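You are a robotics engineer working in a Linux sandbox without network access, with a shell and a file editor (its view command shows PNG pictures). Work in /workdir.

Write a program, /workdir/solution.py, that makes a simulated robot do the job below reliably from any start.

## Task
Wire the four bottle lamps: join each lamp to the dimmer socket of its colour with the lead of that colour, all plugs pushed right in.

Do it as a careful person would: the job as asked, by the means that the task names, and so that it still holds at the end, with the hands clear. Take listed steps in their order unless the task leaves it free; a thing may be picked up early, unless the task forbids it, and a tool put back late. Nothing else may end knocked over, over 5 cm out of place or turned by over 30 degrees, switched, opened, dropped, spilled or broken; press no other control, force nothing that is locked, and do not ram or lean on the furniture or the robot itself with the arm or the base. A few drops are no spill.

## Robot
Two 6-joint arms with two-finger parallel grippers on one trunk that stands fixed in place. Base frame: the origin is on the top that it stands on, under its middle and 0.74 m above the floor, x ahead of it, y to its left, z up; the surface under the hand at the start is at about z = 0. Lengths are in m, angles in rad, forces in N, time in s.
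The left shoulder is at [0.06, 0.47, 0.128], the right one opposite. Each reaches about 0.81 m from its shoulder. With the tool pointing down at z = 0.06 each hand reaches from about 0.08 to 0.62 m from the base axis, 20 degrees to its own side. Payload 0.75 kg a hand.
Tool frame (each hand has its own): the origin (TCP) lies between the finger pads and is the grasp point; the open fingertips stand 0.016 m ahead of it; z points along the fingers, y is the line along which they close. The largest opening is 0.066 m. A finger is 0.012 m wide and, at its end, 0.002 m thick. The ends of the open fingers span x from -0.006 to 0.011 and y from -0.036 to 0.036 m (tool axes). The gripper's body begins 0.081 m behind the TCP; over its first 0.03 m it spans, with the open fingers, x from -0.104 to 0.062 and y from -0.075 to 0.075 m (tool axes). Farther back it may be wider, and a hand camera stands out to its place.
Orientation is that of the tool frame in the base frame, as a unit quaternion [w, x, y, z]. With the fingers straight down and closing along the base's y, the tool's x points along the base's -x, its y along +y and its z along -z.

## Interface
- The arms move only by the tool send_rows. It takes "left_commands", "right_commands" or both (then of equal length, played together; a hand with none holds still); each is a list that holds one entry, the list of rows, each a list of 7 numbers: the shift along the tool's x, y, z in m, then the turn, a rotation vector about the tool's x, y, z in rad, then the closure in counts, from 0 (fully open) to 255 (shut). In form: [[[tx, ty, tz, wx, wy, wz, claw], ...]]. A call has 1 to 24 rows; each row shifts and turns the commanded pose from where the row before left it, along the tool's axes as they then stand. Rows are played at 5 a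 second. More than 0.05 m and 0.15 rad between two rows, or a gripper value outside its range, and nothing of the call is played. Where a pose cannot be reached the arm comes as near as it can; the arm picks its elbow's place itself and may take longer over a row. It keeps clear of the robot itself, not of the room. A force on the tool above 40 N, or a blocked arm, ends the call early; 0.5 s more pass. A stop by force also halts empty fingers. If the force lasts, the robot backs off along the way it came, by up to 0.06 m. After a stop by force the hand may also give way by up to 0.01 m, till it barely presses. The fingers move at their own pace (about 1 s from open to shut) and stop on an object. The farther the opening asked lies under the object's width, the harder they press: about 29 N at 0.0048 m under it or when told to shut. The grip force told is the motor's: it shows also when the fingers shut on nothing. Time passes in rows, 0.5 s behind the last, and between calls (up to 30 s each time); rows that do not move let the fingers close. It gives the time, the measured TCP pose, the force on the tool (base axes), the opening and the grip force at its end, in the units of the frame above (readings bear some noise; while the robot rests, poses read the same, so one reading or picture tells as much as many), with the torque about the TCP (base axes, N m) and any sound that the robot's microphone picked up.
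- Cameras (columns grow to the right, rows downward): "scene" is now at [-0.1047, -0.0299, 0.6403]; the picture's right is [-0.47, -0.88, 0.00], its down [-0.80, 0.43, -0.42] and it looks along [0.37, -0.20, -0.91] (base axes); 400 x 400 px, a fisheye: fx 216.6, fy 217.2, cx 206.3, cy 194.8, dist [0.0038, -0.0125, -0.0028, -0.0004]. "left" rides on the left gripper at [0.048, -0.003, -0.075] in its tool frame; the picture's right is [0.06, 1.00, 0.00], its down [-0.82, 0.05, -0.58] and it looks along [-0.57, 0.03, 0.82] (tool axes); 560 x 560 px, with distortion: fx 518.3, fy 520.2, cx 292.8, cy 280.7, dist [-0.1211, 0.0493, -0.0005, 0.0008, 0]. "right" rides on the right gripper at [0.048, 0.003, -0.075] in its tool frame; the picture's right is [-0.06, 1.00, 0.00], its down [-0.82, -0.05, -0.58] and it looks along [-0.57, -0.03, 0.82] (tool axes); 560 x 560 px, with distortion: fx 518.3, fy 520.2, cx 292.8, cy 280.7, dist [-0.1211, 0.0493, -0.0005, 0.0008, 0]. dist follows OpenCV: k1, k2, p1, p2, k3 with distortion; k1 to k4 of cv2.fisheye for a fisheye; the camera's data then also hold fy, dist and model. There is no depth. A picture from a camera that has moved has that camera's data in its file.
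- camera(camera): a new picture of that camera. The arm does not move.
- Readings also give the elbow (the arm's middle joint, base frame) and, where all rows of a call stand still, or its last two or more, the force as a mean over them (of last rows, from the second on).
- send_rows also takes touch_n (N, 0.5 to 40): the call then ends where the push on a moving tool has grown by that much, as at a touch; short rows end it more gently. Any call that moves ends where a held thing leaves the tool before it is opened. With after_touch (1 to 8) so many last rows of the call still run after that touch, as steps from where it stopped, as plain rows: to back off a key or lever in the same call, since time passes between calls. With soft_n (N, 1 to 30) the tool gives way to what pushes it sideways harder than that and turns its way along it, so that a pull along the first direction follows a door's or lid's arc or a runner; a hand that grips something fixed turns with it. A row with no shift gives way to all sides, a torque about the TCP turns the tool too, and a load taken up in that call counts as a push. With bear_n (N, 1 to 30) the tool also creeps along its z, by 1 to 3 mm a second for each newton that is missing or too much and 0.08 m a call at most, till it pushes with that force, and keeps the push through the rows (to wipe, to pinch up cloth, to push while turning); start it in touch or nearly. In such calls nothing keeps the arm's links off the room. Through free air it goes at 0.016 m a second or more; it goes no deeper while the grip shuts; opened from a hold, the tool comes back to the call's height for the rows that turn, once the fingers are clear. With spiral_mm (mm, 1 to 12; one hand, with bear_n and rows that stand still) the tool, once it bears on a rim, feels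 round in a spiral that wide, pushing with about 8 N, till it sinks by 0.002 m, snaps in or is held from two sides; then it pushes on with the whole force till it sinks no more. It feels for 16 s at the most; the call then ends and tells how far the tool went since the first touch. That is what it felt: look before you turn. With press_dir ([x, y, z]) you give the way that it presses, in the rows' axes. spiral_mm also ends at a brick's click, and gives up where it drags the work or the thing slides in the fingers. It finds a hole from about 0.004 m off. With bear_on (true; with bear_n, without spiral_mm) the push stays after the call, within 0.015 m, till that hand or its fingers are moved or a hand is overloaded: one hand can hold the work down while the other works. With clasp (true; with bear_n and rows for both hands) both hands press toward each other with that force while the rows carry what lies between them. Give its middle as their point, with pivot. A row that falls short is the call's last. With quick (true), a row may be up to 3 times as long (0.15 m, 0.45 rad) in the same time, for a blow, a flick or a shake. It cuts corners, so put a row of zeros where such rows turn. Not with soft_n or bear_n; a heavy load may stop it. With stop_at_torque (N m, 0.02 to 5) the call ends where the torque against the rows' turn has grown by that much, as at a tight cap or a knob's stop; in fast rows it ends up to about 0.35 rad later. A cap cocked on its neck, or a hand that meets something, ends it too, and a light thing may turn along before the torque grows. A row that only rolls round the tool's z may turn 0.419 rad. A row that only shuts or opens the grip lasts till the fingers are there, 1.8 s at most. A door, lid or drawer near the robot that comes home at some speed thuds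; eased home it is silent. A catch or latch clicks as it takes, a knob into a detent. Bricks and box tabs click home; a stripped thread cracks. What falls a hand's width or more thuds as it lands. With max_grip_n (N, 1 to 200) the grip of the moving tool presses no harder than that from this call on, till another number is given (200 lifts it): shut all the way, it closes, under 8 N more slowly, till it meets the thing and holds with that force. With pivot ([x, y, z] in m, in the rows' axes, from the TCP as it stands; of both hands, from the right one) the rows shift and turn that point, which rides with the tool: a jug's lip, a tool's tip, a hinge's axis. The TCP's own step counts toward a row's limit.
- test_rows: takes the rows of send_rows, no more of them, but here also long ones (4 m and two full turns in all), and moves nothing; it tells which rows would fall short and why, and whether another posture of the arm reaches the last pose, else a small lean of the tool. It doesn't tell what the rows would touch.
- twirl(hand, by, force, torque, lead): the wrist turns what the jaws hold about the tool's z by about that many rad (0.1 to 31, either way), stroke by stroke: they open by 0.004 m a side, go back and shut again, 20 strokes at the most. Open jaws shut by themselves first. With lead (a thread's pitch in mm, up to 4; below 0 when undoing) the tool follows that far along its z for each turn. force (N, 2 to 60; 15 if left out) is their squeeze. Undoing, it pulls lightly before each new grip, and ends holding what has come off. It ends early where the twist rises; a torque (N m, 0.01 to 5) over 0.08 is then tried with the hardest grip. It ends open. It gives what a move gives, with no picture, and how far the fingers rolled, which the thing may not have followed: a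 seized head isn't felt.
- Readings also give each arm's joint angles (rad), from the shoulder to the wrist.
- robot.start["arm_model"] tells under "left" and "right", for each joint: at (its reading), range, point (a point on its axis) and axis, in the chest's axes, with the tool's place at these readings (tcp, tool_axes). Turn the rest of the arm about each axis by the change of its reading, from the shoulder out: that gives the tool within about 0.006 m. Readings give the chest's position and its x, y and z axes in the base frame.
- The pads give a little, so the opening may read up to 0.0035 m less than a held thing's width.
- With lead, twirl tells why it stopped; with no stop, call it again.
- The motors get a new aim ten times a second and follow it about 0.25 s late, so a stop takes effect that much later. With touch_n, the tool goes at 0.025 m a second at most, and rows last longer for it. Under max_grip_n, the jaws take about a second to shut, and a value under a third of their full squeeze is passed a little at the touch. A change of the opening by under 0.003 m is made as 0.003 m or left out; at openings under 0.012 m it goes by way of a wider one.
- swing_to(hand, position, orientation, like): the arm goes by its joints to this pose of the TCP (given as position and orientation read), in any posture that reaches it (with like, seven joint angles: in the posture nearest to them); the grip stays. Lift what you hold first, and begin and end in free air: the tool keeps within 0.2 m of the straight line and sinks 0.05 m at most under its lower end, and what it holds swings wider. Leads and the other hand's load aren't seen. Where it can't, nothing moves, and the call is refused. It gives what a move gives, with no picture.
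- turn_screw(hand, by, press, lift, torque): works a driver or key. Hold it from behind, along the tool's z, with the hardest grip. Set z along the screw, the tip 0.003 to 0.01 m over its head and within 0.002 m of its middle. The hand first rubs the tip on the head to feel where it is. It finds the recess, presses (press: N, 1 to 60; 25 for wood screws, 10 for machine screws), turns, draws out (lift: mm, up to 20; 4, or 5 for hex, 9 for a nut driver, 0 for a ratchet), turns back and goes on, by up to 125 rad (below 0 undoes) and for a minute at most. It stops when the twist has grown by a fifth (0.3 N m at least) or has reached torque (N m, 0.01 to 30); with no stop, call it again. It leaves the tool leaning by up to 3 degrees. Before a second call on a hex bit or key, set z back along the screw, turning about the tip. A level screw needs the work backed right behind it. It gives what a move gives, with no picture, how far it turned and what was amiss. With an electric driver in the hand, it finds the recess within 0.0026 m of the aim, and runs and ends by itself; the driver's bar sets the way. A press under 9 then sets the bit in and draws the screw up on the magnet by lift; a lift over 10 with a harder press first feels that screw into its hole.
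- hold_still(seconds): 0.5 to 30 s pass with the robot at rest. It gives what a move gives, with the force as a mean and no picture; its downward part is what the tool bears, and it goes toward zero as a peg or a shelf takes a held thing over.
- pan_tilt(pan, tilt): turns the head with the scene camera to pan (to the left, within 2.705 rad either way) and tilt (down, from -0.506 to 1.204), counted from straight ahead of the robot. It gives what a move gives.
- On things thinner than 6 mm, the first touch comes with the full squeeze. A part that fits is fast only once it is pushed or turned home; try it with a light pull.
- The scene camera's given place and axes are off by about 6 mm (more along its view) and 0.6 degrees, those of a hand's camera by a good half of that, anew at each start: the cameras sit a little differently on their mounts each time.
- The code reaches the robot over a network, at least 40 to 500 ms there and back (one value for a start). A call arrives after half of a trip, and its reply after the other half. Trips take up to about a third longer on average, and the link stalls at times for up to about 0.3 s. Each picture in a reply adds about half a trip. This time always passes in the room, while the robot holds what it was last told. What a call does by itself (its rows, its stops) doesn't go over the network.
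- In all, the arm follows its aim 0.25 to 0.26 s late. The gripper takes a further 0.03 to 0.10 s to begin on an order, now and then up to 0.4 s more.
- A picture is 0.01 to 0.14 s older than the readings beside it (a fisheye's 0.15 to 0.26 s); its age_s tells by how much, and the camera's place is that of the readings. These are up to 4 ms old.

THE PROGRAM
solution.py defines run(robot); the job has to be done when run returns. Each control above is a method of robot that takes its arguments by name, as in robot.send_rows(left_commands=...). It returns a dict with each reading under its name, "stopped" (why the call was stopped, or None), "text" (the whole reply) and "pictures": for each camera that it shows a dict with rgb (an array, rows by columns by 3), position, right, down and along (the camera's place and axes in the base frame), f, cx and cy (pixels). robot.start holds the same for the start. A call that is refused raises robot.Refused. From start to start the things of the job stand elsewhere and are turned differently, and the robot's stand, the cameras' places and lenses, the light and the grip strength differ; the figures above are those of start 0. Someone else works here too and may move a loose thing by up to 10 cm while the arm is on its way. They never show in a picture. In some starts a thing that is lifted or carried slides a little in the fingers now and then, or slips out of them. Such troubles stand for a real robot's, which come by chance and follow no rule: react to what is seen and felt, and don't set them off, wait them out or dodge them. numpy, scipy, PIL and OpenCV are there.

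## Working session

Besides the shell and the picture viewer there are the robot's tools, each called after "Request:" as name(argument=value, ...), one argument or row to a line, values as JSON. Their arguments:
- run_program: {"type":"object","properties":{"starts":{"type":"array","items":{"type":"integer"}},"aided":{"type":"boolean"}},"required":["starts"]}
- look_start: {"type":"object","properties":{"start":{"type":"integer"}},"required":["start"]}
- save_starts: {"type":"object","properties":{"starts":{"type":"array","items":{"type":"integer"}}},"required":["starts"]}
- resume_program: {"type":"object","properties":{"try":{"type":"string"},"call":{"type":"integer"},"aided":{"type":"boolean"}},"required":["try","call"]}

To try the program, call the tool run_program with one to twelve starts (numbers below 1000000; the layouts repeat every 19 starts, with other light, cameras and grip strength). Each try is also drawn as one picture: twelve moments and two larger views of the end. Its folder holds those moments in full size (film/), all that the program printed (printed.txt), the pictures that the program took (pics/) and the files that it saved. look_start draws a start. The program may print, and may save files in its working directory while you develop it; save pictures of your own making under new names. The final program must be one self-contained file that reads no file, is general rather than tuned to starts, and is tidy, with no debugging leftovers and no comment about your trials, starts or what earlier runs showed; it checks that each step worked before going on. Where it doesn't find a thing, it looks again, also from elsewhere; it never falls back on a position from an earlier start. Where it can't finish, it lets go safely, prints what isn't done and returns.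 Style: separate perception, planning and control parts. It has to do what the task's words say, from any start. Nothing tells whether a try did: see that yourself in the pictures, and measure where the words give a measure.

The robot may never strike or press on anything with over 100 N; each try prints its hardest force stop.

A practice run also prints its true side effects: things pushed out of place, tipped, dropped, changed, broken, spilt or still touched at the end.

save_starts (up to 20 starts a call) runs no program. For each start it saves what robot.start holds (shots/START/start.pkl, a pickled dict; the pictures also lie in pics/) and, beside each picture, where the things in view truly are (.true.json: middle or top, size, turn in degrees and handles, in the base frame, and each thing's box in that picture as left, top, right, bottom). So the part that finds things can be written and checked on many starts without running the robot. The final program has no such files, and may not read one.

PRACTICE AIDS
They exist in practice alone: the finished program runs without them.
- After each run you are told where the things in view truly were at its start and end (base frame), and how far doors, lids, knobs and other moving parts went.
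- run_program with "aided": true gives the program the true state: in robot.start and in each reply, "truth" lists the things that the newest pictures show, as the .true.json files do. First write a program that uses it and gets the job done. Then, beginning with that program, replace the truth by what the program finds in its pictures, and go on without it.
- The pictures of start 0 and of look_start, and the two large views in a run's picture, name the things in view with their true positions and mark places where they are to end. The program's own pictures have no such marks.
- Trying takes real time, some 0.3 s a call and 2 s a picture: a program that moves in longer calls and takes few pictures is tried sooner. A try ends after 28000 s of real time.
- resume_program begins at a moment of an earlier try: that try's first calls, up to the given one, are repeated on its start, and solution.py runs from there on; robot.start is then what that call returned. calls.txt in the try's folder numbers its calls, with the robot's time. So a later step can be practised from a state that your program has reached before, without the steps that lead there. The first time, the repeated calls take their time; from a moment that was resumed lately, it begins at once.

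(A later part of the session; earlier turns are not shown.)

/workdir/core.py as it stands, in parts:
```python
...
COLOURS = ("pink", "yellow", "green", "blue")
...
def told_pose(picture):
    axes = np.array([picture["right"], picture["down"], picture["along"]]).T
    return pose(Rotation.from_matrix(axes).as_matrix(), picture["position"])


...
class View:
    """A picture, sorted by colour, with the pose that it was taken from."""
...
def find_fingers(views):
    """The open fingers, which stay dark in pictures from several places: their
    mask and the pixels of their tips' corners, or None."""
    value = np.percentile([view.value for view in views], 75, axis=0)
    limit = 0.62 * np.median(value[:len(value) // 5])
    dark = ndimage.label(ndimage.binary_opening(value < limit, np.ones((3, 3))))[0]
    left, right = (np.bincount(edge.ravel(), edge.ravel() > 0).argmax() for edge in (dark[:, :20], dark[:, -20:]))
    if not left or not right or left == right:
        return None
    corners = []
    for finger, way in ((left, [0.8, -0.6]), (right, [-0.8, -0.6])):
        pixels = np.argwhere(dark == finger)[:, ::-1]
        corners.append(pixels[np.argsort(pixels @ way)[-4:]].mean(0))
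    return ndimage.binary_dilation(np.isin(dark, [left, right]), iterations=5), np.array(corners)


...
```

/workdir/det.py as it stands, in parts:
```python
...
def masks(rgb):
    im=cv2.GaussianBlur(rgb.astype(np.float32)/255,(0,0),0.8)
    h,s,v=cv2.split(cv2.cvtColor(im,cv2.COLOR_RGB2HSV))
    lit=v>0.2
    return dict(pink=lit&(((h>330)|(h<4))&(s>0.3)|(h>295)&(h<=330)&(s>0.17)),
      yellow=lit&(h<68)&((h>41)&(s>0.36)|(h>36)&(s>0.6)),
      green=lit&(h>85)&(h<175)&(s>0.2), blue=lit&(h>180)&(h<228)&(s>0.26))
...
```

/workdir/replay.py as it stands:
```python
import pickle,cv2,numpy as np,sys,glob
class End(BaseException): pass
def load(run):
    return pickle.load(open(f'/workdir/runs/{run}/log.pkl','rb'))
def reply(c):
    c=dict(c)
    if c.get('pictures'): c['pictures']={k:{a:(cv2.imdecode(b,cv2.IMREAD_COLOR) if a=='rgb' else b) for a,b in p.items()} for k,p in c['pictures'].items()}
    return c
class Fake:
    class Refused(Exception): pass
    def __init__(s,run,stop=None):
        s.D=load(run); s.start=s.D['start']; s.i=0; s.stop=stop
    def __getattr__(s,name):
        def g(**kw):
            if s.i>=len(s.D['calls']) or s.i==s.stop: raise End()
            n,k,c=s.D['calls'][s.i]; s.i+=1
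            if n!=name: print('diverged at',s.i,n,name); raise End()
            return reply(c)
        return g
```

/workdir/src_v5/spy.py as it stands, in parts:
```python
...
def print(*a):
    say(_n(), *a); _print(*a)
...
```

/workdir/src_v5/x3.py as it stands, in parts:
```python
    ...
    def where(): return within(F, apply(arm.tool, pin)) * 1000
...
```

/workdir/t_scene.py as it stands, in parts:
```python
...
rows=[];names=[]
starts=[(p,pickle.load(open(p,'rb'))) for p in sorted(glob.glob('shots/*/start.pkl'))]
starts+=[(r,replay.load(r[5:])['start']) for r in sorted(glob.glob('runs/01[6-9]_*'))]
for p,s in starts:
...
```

View /tmp/scene.png

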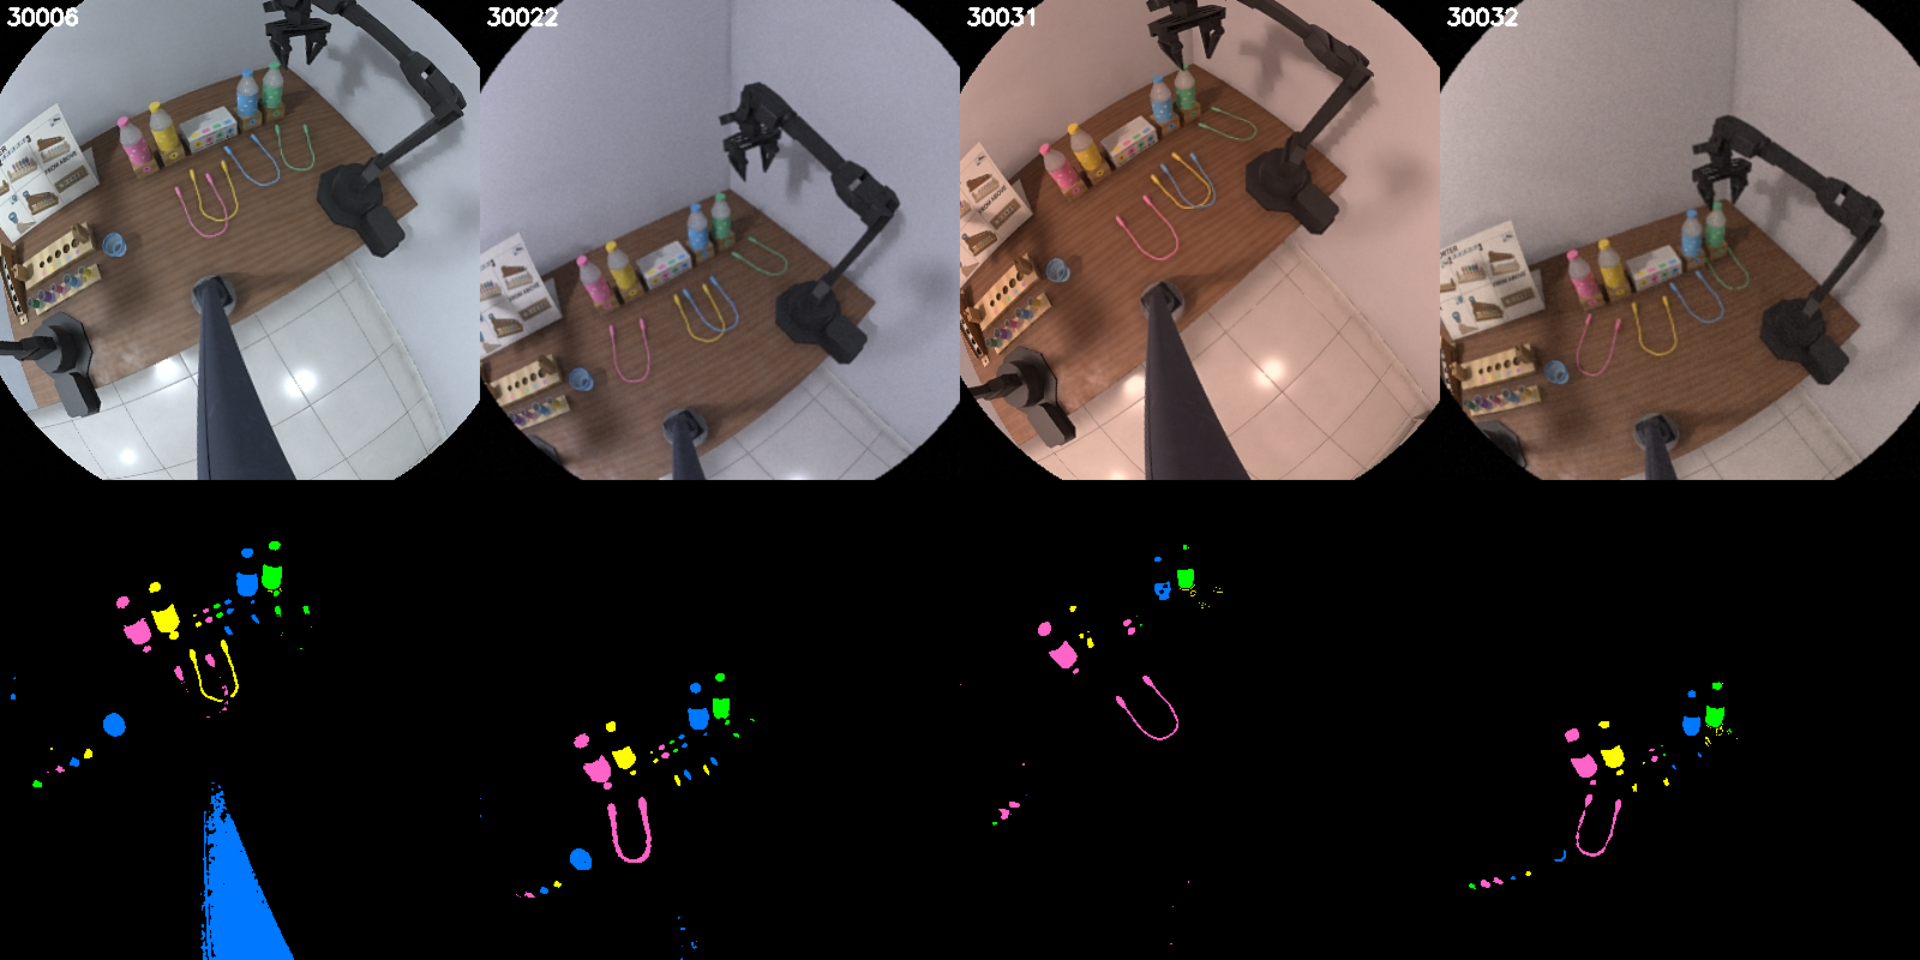

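```bash
cd /workdir && cat > t_cast.py <<'EOF'
import glob,pickle,numpy as np,cv2
from core import *
import replay
starts=[(p.split('/')[1],pickle.load(open(p,'rb'))) for p in sorted(glob.glob('shots/*/start.pkl'))]
starts+=[(r[5:],replay.load(r[5:])['start']) for r in sorted(glob.glob('runs/01[6-9]_*'))]
out=[]
for p,s in starts:
    im=s['pictures']['scene']['rgb'].astype(float)/255
    v=im.max(2); br=v>np.percentile(v,70)
    w=np.median(im[br],0); w/=w[1]
    r=s['pictures']['right']['rgb'].astype(float)/255
    t=np.median(r[r.max(2)>0.2],0)
    out.append((p,w[0],w[2],t[0]/t[1],t[2]/t[1],t[1]))
out.sort(key=lambda o:o[3])
for o in out[:8]+out[-12:]: print(o[0],np.round(o[1:],2))
A=np.array([o[1:] for o in out]); print(np.corrcoef(A.T).round(2)); print(A.mean(0),A.std(0))
ims=[]
d=dict(starts)
for o in out[:4]+out[-4:]:
    pic=d[o[0]]['pictures']['right']; v=View(pic,told_pose(pic)); im=pic['rgb'].copy(); m=np.zeros_like(im)
    for c,col in zip(COLOURS,[(255,100,200),(255,255,0),(0,255,0),(0,120,255)]): m[v.masks[c]]=col
    a=np.vstack([im,m]); cv2.putText(a,o[0],(5,30),0,1,(255,255,255),2); ims.append(a)
cv2.imwrite('/tmp/scene.png',cv2.resize(np.hstack(ims),None,fx=0.44,fy=0.44,interpolation=cv2.INTER_AREA)[...,::-1])
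EOF
python3 t_cast.py
```

```text
017_start37 [1.08 0.98 1.04 0.95 0.37]
30032 [1.11 0.98 1.12 0.86 0.4 ]
019_start116 [1.13 0.97 1.12 0.9  0.4 ]
016_start21 [1.03 1.03 1.13 0.84 0.39]
30017 [0.99 1.03 1.13 0.91 0.42]
018_start6044 [1.   1.05 1.16 0.85 0.36]
30000 [0.98 1.03 1.18 0.83 0.39]
30013 [1.01 1.03 1.19 0.85 0.38]
30004 [1.02 1.03 1.31 0.8  0.36]
30011 [1.01 1.02 1.32 0.78 0.38]
30025 [1.06 0.97 1.32 0.78 0.32]
30036 [1.08 0.95 1.32 0.77 0.32]
016_start23 [1.05 1.03 1.32 0.8  0.4 ]
30035 [1.09 0.99 1.33 0.8  0.38]
18 [1.05 1.03 1.33 0.79 0.33]
018_start3041 [1.05 1.01 1.33 0.83 0.36]
016_start22 [1.03 1.02 1.34 0.78 0.35]
30026 [1.06 0.98 1.35 0.76 0.33]
019_start107 [1.05 1.01 1.35 0.8  0.35]
30009 [1.03 1.01 1.37 0.81 0.33]
[[ 1.   -0.75  0.02  0.02 -0.  ]
 [-0.75  1.   -0.05  0.14 -0.01]
 [ 0.02 -0.05  1.   -0.78 -0.31]
 [ 0.02  0.14 -0.78  1.    0.26]
 [-0.   -0.01 -0.31  0.26  1.  ]]
[1.0455611  1.00892195 1.25533011 0.81678818 0.37161916] [0.03407943 0.02522892 0.05325099 0.02752425 0.03375234]
```

View /tmp/scene.png

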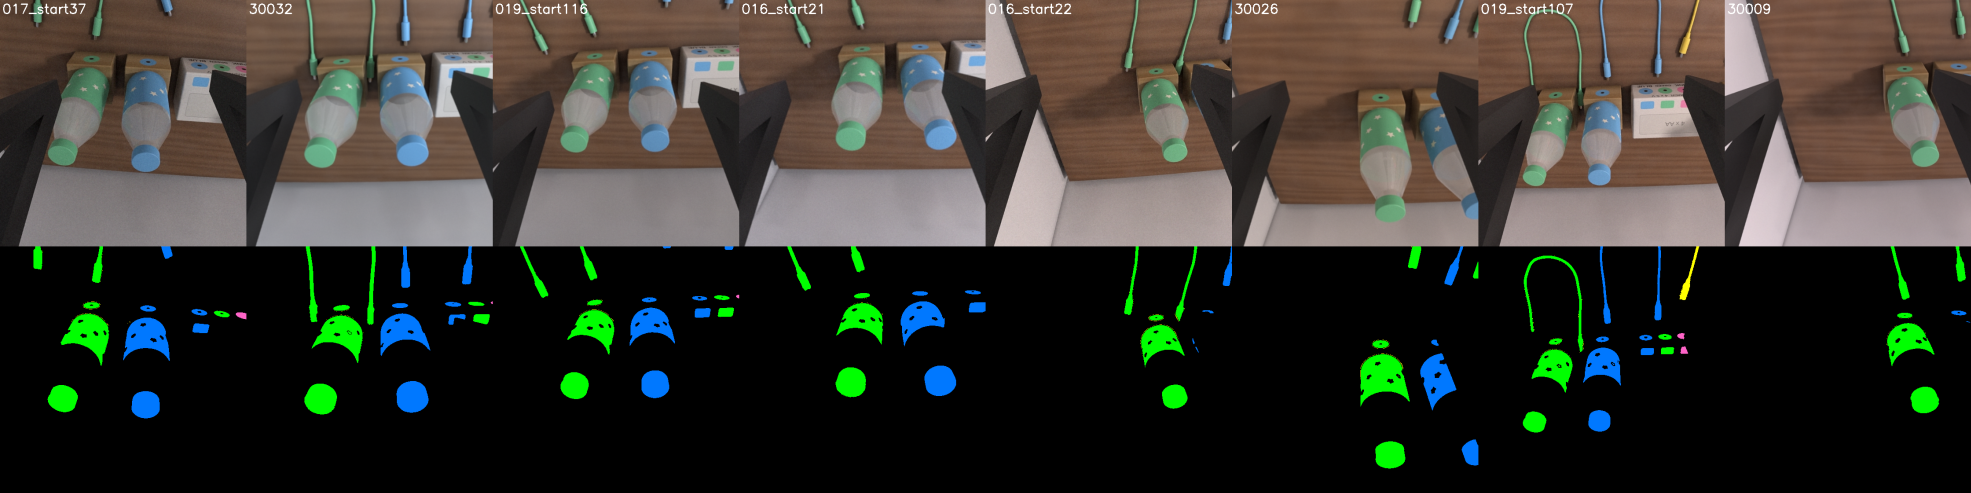

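```bash
cd /workdir && cat > t_cast2.py <<'EOF'
import glob,pickle,numpy as np,cv2
from core import *
import replay
starts=[(p.split('/')[1],pickle.load(open(p,'rb'))) for p in sorted(glob.glob('shots/*/start.pkl'))]
starts+=[(r[5:],replay.load(r[5:])['start']) for r in sorted(glob.glob('runs/01[6-9]_*'))]
out=[]
for p,s in starts:
    o=[p]
    for cam in ('scene','right','left'):
        im=s['pictures'][cam]['rgb'].astype(float)/255
        v=im.max(2); br=v>np.percentile(v,70 if cam=='scene' else 92)
        w=np.median(im[br],0); w/=w[1]; o+=[w[0],w[2]]
    out.append(o)
for k in (1,3,5):
    out.sort(key=lambda o:o[k]/o[k+1])
    for o in out[:3]+out[-5:]: print(o[0],np.round(o[1:],2))
    print()
d=dict(starts)
ims=[d[n]['pictures'][c]['rgb'] for n in ('30031',) for c in ('right','left')]+[d[o[0]]['pictures']['left']['rgb'] for o in (out[0],out[-1])]
cv2.imwrite('/tmp/scene.png',cv2.resize(np.hstack(ims),None,fx=0.6,fy=0.6,interpolation=cv2.INTER_AREA)[...,::-1])
EOF
python3 t_cast2.py
```

```text
30022 [1.01 1.1  1.03 1.03 1.02 1.01]
30006 [0.96 1.04 1.   1.02 1.02 1.  ]
018_start10048 [0.98 1.05 1.03 1.03 1.04 0.97]
30038 [1.11 0.98 1.06 0.98 1.05 0.95]
30036 [1.08 0.95 1.07 0.98 1.11 0.91]
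018_start2040 [1.1  0.96 0.96 1.03 1.07 0.96]
019_start116 [1.13 0.97 0.85 1.04 1.06 0.97]
30031 [1.23 0.92 0.95 1.04 1.01 1.  ]

30032 [1.11 0.98 0.72 1.06 1.04 0.98]
5 [1.06 0.98 0.71 1.01 1.07 0.94]
15 [1.07 0.99 0.74 1.02 1.11 0.93]
016_start22 [1.03 1.02 1.07 0.99 1.04 0.96]
30036 [1.08 0.95 1.07 0.98 1.11 0.91]
16 [1.06 0.98 1.06 0.97 1.05 0.95]
18 [1.05 1.03 1.08 0.99 1.02 1.  ]
30026 [1.06 0.98 1.07 0.95 1.11 0.93]

30019 [1.03 1.03 1.06 1.   0.9  1.06]
6 [1.02 1.02 1.01 1.04 1.   1.03]
016_start24 [1.07 1.   1.01 1.08 1.   1.  ]
017_start28 [1.05 1.01 0.94 1.12 1.12 0.94]
30002 [1.06 1.   1.04 0.99 1.12 0.94]
15 [1.07 0.99 0.74 1.02 1.11 0.93]
1 [1.04 1.01 1.06 1.03 1.13 0.94]
30036 [1.08 0.95 1.07 0.98 1.11 0.91]
numpy/_core/fromnumeric.py:3860: RuntimeWarning: Mean of empty slice.
  return _methods._mean(a, axis=axis, dtype=dtype,
numpy/_core/_methods.py:136: RuntimeWarning: invalid value encountered in divide
  ret = um.true_divide(
```

View /tmp/scene.png

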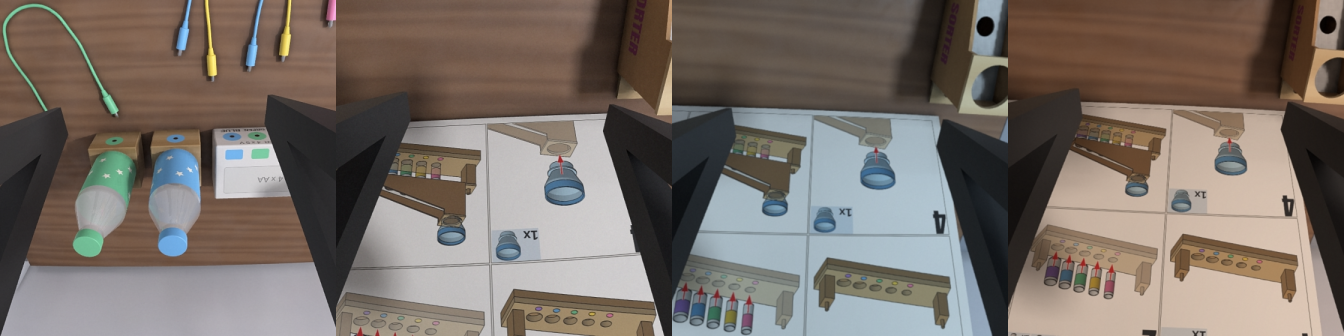

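```bash
cd /workdir && cat replay.py && cat t_cal.py && cat src/spy.py && cat src/dev.py && cat build.py && ls runs | wc -l
```

```text
import pickle,cv2,numpy as np,sys,glob
class End(BaseException): pass
def load(run):
    return pickle.load(open(f'/workdir/runs/{run}/log.pkl','rb'))
def reply(c):
    c=dict(c)
    if c.get('pictures'): c['pictures']={k:{a:(cv2.imdecode(b,cv2.IMREAD_COLOR) if a=='rgb' else b) for a,b in p.items()} for k,p in c['pictures'].items()}
    return c
class Fake:
    class Refused(Exception): pass
    def __init__(s,run,stop=None):
        s.D=load(run); s.start=s.D['start']; s.i=0; s.stop=stop
    def __getattr__(s,name):
        def g(**kw):
            if s.i>=len(s.D['calls']) or s.i==s.stop: raise End()
            n,k,c=s.D['calls'][s.i]; s.i+=1
            if n!=name: print('diverged at',s.i,n,name); raise End()
            return reply(c)
        return g
import sys,glob,json,cv2,numpy as np
from core import *
def load(p):
    d=json.load(open(p[:-4]+'.json')); d['rgb']=cv2.imread(p)[...,::-1]; return d
if __name__=='__main__':
    f=sorted(glob.glob('/workdir/runs/%s/pics/*right.png'%sys.argv[1]))[1:]
    views=[View(load(p),told_pose(load(p))) for p in f[:int(sys.argv[2])]]
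    for p,v in zip(f,views[:12]): print(p[-13:],{k[0][0]+k[1][0]:np.round(x).astype(int).tolist() for k,x in v.sockets.items()})
    for n in (4,10,21,33):
        r=find_fingers(views[:n]); print(n, r and r[1])
    value = np.percentile([view.value for view in views[:10]], 75, axis=0)
    lim=0.62*np.median(value[:112]); print(lim)
    cv2.imwrite('view/a.png',np.hstack([value*400,(value<lim)*255]))
import traceback as _tb
_out = []
def say(*a):
    _out.append(' '.join(str(x) for x in a))
def _wrap(owner, name, after=None, before=None):
    get = (lambda: owner[name]) if isinstance(owner, dict) else (lambda: getattr(owner, name))
    f = get()
    def g(*a, **k):
        if before: before(*a, **k)
        r = f(*a, **k)
        if after: after(r, *a, **k)
        return r
    if isinstance(owner, dict): owner[name] = g
    else: setattr(owner, name, g)
_spy = [None]
def _n(): return '[%d]' % len(_spy[0].calls)
def _mm(v): return np.round(np.array(v) * 1000, 1)
def _cal(r, job):
    e = job.arm.body.errors
    say(_n(), 'cal', np.degrees(e[:6]), _mm(e[6:9]), np.degrees(e[9:12]))
    say('  sockets', ' '.join('%s%s %.1f,%.1f' % (k[0][0], k[1][0], *(within(job.row.frame, p)[:2] * 1000)) for k, p in job.sockets.items()))
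_wrap(Job, 'calibrate', _cal)
_wrap(Calibration, 'update', lambda r, c: note('cal', errors=c.body.errors, places=dict(c.places), sightings=list(c.sightings), tips=c.fingertips, miss=r))
def _step(r, pl):
    say(_n(), 'ends', ' '.join('%s%s(%.0f,%.0f,%s)' % (e.colour[0], e.socket[1][0], *(e.place[:2] * 1000), '%.0f' % np.degrees(yaw_of(e.plug.frame[:3, 0])) if e.plug else '?') for e in pl.ends), 'under:', *[e.colour[0] + e.socket[1][0] for e in pl.ends if pl.table.overhung(e.colour, e.frame)])
    t = pl.table; im = np.where(t.seen[..., None], 70, 0).astype(np.uint8).repeat(3, 2); im[t.clutter] = 200
    for c, rgb in zip(COLOURS, ((255, 110, 170), (240, 210, 40), (60, 200, 100), (70, 150, 255))): im[t.leads[c]] = rgb
    im[t.arches] //= 2
    px = lambda p: tuple(int(v) for v in t.cells(np.array(p))[::-1])
    for e in pl.ends:
        cv2.circle(im, px(e.place), 9, (255, 255, 255) if e.plug else (255, 0, 0), 1)
    for e in pl.ends:
        if not e.plug or r and r.way and r.grip.end is e:
            for p in t.cord_from(e.colour, e.frame): cv2.circle(im, px(p), 1, (255, 255, 255), -1)
    if r:
        g = r.grip
        say('  STEP', g.end.colour, g.end.socket[1], 'MOVE' if r.way else 'plug', 'run %.2f open %.0f tilt %.0f flip %d cost %.2f turn %.0f' % (g.run, g.opening * 1000, np.degrees(g.tilt), g.flip, g.cost, np.degrees(yaw_of(g.offset[:3, 0]))), _mm(g.offset[:2, 3]), _mm(g.frame[:2, 3]), *(['->', _mm(r.way[-1][:2, 3])] if r.way else []))
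        cv2.line(im, px(apply(g.frame, (0, 0.014, 0))), px(apply(g.frame, (0, -0.014, 0))), (255, 0, 0), 2)
        if r.way:
            for a, b in zip([g.tool] + r.way, r.way): cv2.line(im, px(a[:3, 3]), px(b[:3, 3]), (255, 255, 255), 1)
    else: say('  NO STEP')
    note('map', im=cv2.imencode('.png', im[::-1, ::-1])[1], n=len(_spy[0].calls))
_wrap(Planner, 'next_step', _step)
def _refind(r, plug, view):
    say('  ' + _n(), 'refind', *([_mm(within(plug.frame, r[:3, 3])), 'dip %.0f' % (-np.degrees(np.arcsin(r[2, 0])))] if r is not None else [None]))
_wrap(globals(), 'refind_plug', _refind)
def _held(r, view, colour, expected):
    if r is None: say('  ' + _n(), 'held None'); return
    d = np.linalg.inv(expected) @ r.frame
    say('  ' + _n(), 'held', _mm(d[:3, 3]), np.degrees(Rotation.from_matrix(d[:3, :3]).as_rotvec())[1:].round(1), 'q%.2f' % r.quality)
    note('inhand', frame=r.frame, camera=view.camera, colour=colour)
_wrap(globals(), 'find_held_plug', _held)
_wrap(Job, 'take', lambda r, job, g: say('  ' + _n(), 'took w %.1f f %.0f fz %.0f miss' % (job.arm.width * 1000, _spy[0].calls[-1][2]['right_grasp_force'], job.arm.force[2]), _mm(job.arm.miss(g.tool, PAD))))
_push = []
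_wrap(Arm, 'push', lambda r, arm, goal, d, f: _push.append('%d' % (-arm.force @ d)))
def _home0(job, socket, held, most):
    _push.clear(); _push.append(_mm(within(socket, apply(job.arm.tool @ held, PIN_TIP))))
_wrap(Job, 'push_home', lambda r, job, socket, held, most: say('  ' + _n(), 'push', 'OK' if r else 'FAIL', 'roll %.0f' % np.degrees(np.arcsin(socket[2, 1])), _push[0], '->', _mm(within(socket, apply(job.arm.tool @ held, PIN_TIP))), ' '.join(_push[1:])), _home0)
_print = print
def print(*a):
    say(_n(), *a); _print(*a)
_run = run
def run(robot):
    spy = _spy[0] = Spy(robot); t0 = _time.process_time()
    try:
        _run(spy)
    except Exception:
        say(_tb.format_exc()); raise
    finally:
        say('cpu %.0f s; sounds' % (_time.process_time() - t0), [(i + 1, l[7:]) for i, c in enumerate(spy.calls) for l in c[2].get('text', '').splitlines() if l.startswith('heard') and l != 'heard: snap'])
        if type(robot).__name__ != 'Fake':
            open('trace.txt', 'w').write('\n'.join(_out) + '\n')
            _pickle.dump(dict(start=robot.start, calls=spy.calls, log=LOG), open('log.pkl', 'wb'))

_sock = []
_wrap(globals(), 'standing_out', lambda r, v, c, seated: _sock.append('%s:%.1f' % (c[0], 1000 * r)) if r is not None else None)
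_wrap(Job, 'check_sockets', lambda r, job, v: say(_n(), 'sockets', len(job.plugged), ' '.join(_sock), list(r)), lambda job, v: _sock.clear())
_wrap(Arm, 'read', lambda r, arm, reply: [say(_n(), 'ARM', l[:100]) for l in reply['text'].splitlines() if _spy[0] and ('leant' in l or l.startswith('stopped'))])
_wrap(Job, 'draw_out', None, lambda job, name: say('  DRAW OUT', name))
import pickle as _pickle, time as _time
np.set_printoptions(precision=2, suppress=True, linewidth=200)
LOG = []
def note(tag, **kw):
    LOG.append(dict(tag=tag, **kw))
class Spy:
    def __init__(s, robot):
        s._r = robot; s.start = robot.start; s.Refused = robot.Refused; s.calls = []
    def __getattr__(s, name):
        f = getattr(s._r, name)
        def g(**kw):
            r = f(**kw)
            c = dict(r)
            if c.get('pictures'):
                c['pictures'] = {k: {a: (cv2.imencode('.png', b)[1] if a == 'rgb' else b) for a, b in p.items()} for k, p in c['pictures'].items()}
            s.calls.append((name, kw, c)); note('call', n=len(s.calls), name=name)
            return r
        return g
def spied(fn):
    def run(robot):
        spy = Spy(robot)
        try:
            fn(spy)
        finally:
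            _pickle.dump(dict(start=robot.start, calls=spy.calls, log=LOG), open('log.pkl', 'wb'))
    return run
import glob,sys,os
parts=sorted(glob.glob('/workdir/src/[a-e]_*.py'))
txt=''.join(open(p).read() for p in parts)
open('/workdir/core.py','w').write(txt)
if len(sys.argv)>1:
    extra=''.join('\n'+open('/workdir/src/'+a+'.py').read() for a in sys.argv[1:] if a!='final')
    open('/workdir/solution.py','w').write(txt+extra)
82
```

```bash
cd /workdir && cat > t_white.py <<'EOF'
import glob,json,numpy as np,cv2,sys
from core import *
def load(p):
    d=json.load(open(p[:-4]+'.json')); d['rgb']=cv2.imread(p)[...,::-1]; return d
def white(im,share=0.03):
    px=cv2.blur(im.astype(np.float32)/255,(5,5)).reshape(-1,3)
    pale=np.where(px.max(1)<0.98,px.min(1),0)
    return np.median(px[pale>=np.quantile(pale,1-share)],0)
rows=[];ims=[]
for r in sorted(glob.glob('runs/01[6-9]_*')+glob.glob('runs/020_*')):
    f=sorted(glob.glob(r+'/pics/*right.png'))[1:17]
    pics=[load(p)['rgb'] for p in f]
    W=np.array([white(p) for p in pics[:4]]); w=white(np.vstack(pics[:4]))
    T=np.array([np.median(p[:150].reshape(-1,3),0) for p in pics[10:16]]); T=T/T[:,1:2]; t=np.median(T,0)
    w1=w/w[1]; W1=W/W[:,1:2]
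    rows.append(np.r_[w1[[0,2]],t[[0,2]],(t/w1)[[0,2]],w[1],W1[:,0],T[:,0].std()])
    print(r[5:].ljust(16),np.round(rows[-1],2))
    if len(ims)<3: ims.append(np.hstack(pics[:4]))
R=np.array(rows); print(R.mean(0).round(3)); print(R.std(0).round(3))
cv2.imwrite('/tmp/scene.png',cv2.resize(np.vstack(ims),None,fx=0.5,fy=0.5,interpolation=cv2.INTER_AREA)[...,::-1])
EOF
python3 t_white.py
```

```text
016_start19      [0.99 1.02 1.25 0.85 1.26 0.84 0.85 1.   0.99 0.99 1.09 0.01]
016_start20      [1.03 0.99 1.32 0.82 1.28 0.82 0.87 1.02 1.03 1.03 1.07 0.01]
016_start21      [1.03 1.   1.31 0.83 1.27 0.83 0.74 1.03 1.03 1.03 1.05 0.01]
016_start22      [1.08 0.96 1.37 0.79 1.27 0.82 0.8  1.07 1.07 1.08 1.1  0.01]
016_start23      [1.08 0.98 1.37 0.8  1.26 0.82 0.82 1.06 1.07 1.09 1.09 0.01]
016_start24      [1.02 1.01 1.31 0.83 1.28 0.83 0.87 0.96 1.02 1.02 1.08 0.02]
016_start25      [1.05 0.97 1.33 0.79 1.27 0.82 0.7  1.04 1.05 1.05 1.09 0.01]
016_start26      [0.99 1.05 1.25 0.87 1.26 0.83 0.84 0.98 0.98 0.99 1.01 0.02]
017_start27      [1.04 0.98 1.32 0.82 1.26 0.83 0.82 1.04 1.04 1.03 1.06 0.01]
017_start28      [1.03 1.02 1.29 0.85 1.25 0.84 0.84 0.97 1.   1.01 1.09 0.01]
017_start29      [1.02 1.02 1.29 0.85 1.26 0.84 0.84 1.01 1.02 1.02 1.11 0.01]
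017_start30      [0.99 1.01 1.26 0.85 1.27 0.84 0.85 0.96 0.99 0.99 1.04 0.01]
017_start31      [1.03 0.96 1.31 0.8  1.28 0.82 0.75 0.99 1.02 1.02 1.1  0.01]
017_start32      [1.06 0.99 1.32 0.82 1.25 0.83 0.83 1.04 1.04 1.03 1.09 0.01]
017_start33      [1.05 1.   1.29 0.84 1.22 0.84 0.8  1.01 1.01 1.07 1.1  0.01]
017_start34      [1.05 0.97 1.31 0.79 1.26 0.82 0.77 1.01 1.03 1.04 1.07 0.01]
017_start35      [1.03 0.98 1.3  0.81 1.27 0.82 0.84 1.03 1.03 1.03 1.05 0.  ]
017_start36      [1.01 0.99 1.28 0.82 1.26 0.83 0.85 0.98 1.   1.   1.27 0.01]
017_start37      [1.04 0.98 1.32 0.81 1.27 0.83 0.71 1.02 1.03 1.03 1.05 0.  ]
017_start38      [1.04 0.99 1.3  0.84 1.26 0.84 0.89 1.02 1.02 1.03 1.06 0.01]
018_start10048   [1.03 0.99 1.32 0.82 1.27 0.83 0.79 1.03 1.03 1.03 1.05 0.01]
018_start1039    [1.   1.   1.28 0.83 1.27 0.83 0.78 1.   1.   1.   1.05 0.03]
018_start11049   [1.04 0.97 1.31 0.81 1.26 0.83 0.82 1.04 1.02 1.03 1.07 0.01]
018_start12050   [1.02 0.99 1.29 0.82 1.26 0.83 0.75 1.01 1.02 1.02 1.03 0.01]
018_start2040    [1.03 1.   1.3  0.83 1.26 0.83 0.88 1.03 1.02 1.05 1.06 0.01]
018_start3041    [1.07 0.99 1.36 0.83 1.28 0.83 0.81 1.05 1.07 1.07 1.13 0.02]
018_start4042    [1.   1.01 1.26 0.85 1.26 0.84 0.86 0.99 1.   1.   1.05 0.01]
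018_start5043    [1.01 0.99 1.28 0.82 1.27 0.83 0.83 1.01 1.01 1.01 1.03 0.01]
018_start6044    [1.01 1.02 1.28 0.85 1.28 0.83 0.82 1.   1.   1.06 1.02 0.02]
018_start7045    [1.03 1.01 1.29 0.85 1.25 0.84 0.78 0.99 1.02 1.02 1.04 0.01]
018_start8046    [1.05 1.   1.32 0.84 1.26 0.84 0.86 1.04 1.03 1.07 1.08 0.01]
018_start9047    [1.04 1.   1.31 0.84 1.26 0.83 0.86 1.   1.03 1.03 1.07 0.01]
019_start101     [1.02 1.01 1.29 0.84 1.26 0.83 0.85 1.   1.02 1.02 1.05 0.01]
019_start104     [1.05 0.99 1.33 0.82 1.26 0.82 0.81 1.05 1.04 1.04 1.12 0.01]
019_start107     [1.08 0.96 1.39 0.8  1.29 0.83 0.82 1.05 1.08 1.08 1.12 0.01]
019_start110     [1.04 0.98 1.32 0.81 1.27 0.82 0.75 1.03 1.04 1.04 1.07 0.01]
019_start113     [1.03 0.99 1.3  0.83 1.26 0.84 0.85 1.02 1.03 1.04 1.04 0.01]
019_start116     [1.05 0.99 1.32 0.82 1.25 0.83 0.68 1.02 1.03 1.03 1.06 0.01]
020_start20001   [0.99 1.01 1.25 0.83 1.27 0.82 0.88 0.98 0.99 0.98 1.02 0.01]
020_start20002   [1.02 0.99 1.3  0.83 1.27 0.84 0.75 1.01 1.02 1.02 1.06 0.01]
020_start20003   [1.03 0.96 1.31 0.82 1.27 0.85 0.74 0.98 1.03 1.09 1.09 0.01]
020_start20004   [1.1  0.95 1.4  0.78 1.27 0.83 0.69 1.09 1.09 1.09 1.1  0.01]
020_start20005   [1.05 0.99 1.32 0.81 1.26 0.83 0.85 1.02 1.04 1.04 1.16 0.01]
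020_start20006   [1.04 0.98 1.32 0.8  1.27 0.82 0.71 1.04 1.03 1.04 1.05 0.01]
020_start20007   [1.02 1.   1.28 0.82 1.26 0.83 0.74 1.   1.01 1.02 1.06 0.01]
020_start20008   [1.02 1.   1.29 0.82 1.27 0.82 0.85 1.01 1.01 1.01 1.07 0.01]
020_start20009   [1.03 1.   1.33 0.81 1.29 0.82 0.69 1.03 1.03 1.03 1.06 0.01]
020_start20010   [1.02 1.01 1.31 0.84 1.28 0.83 0.85 1.02 1.02 1.02 1.05 0.01]
[1.033 0.993 1.308 0.824 1.266 0.83  0.805 1.016 1.026 1.033 1.074 0.011]
[0.024 0.019 0.031 0.018 0.01  0.007 0.057 0.027 0.023 0.027 0.041 0.004]
```

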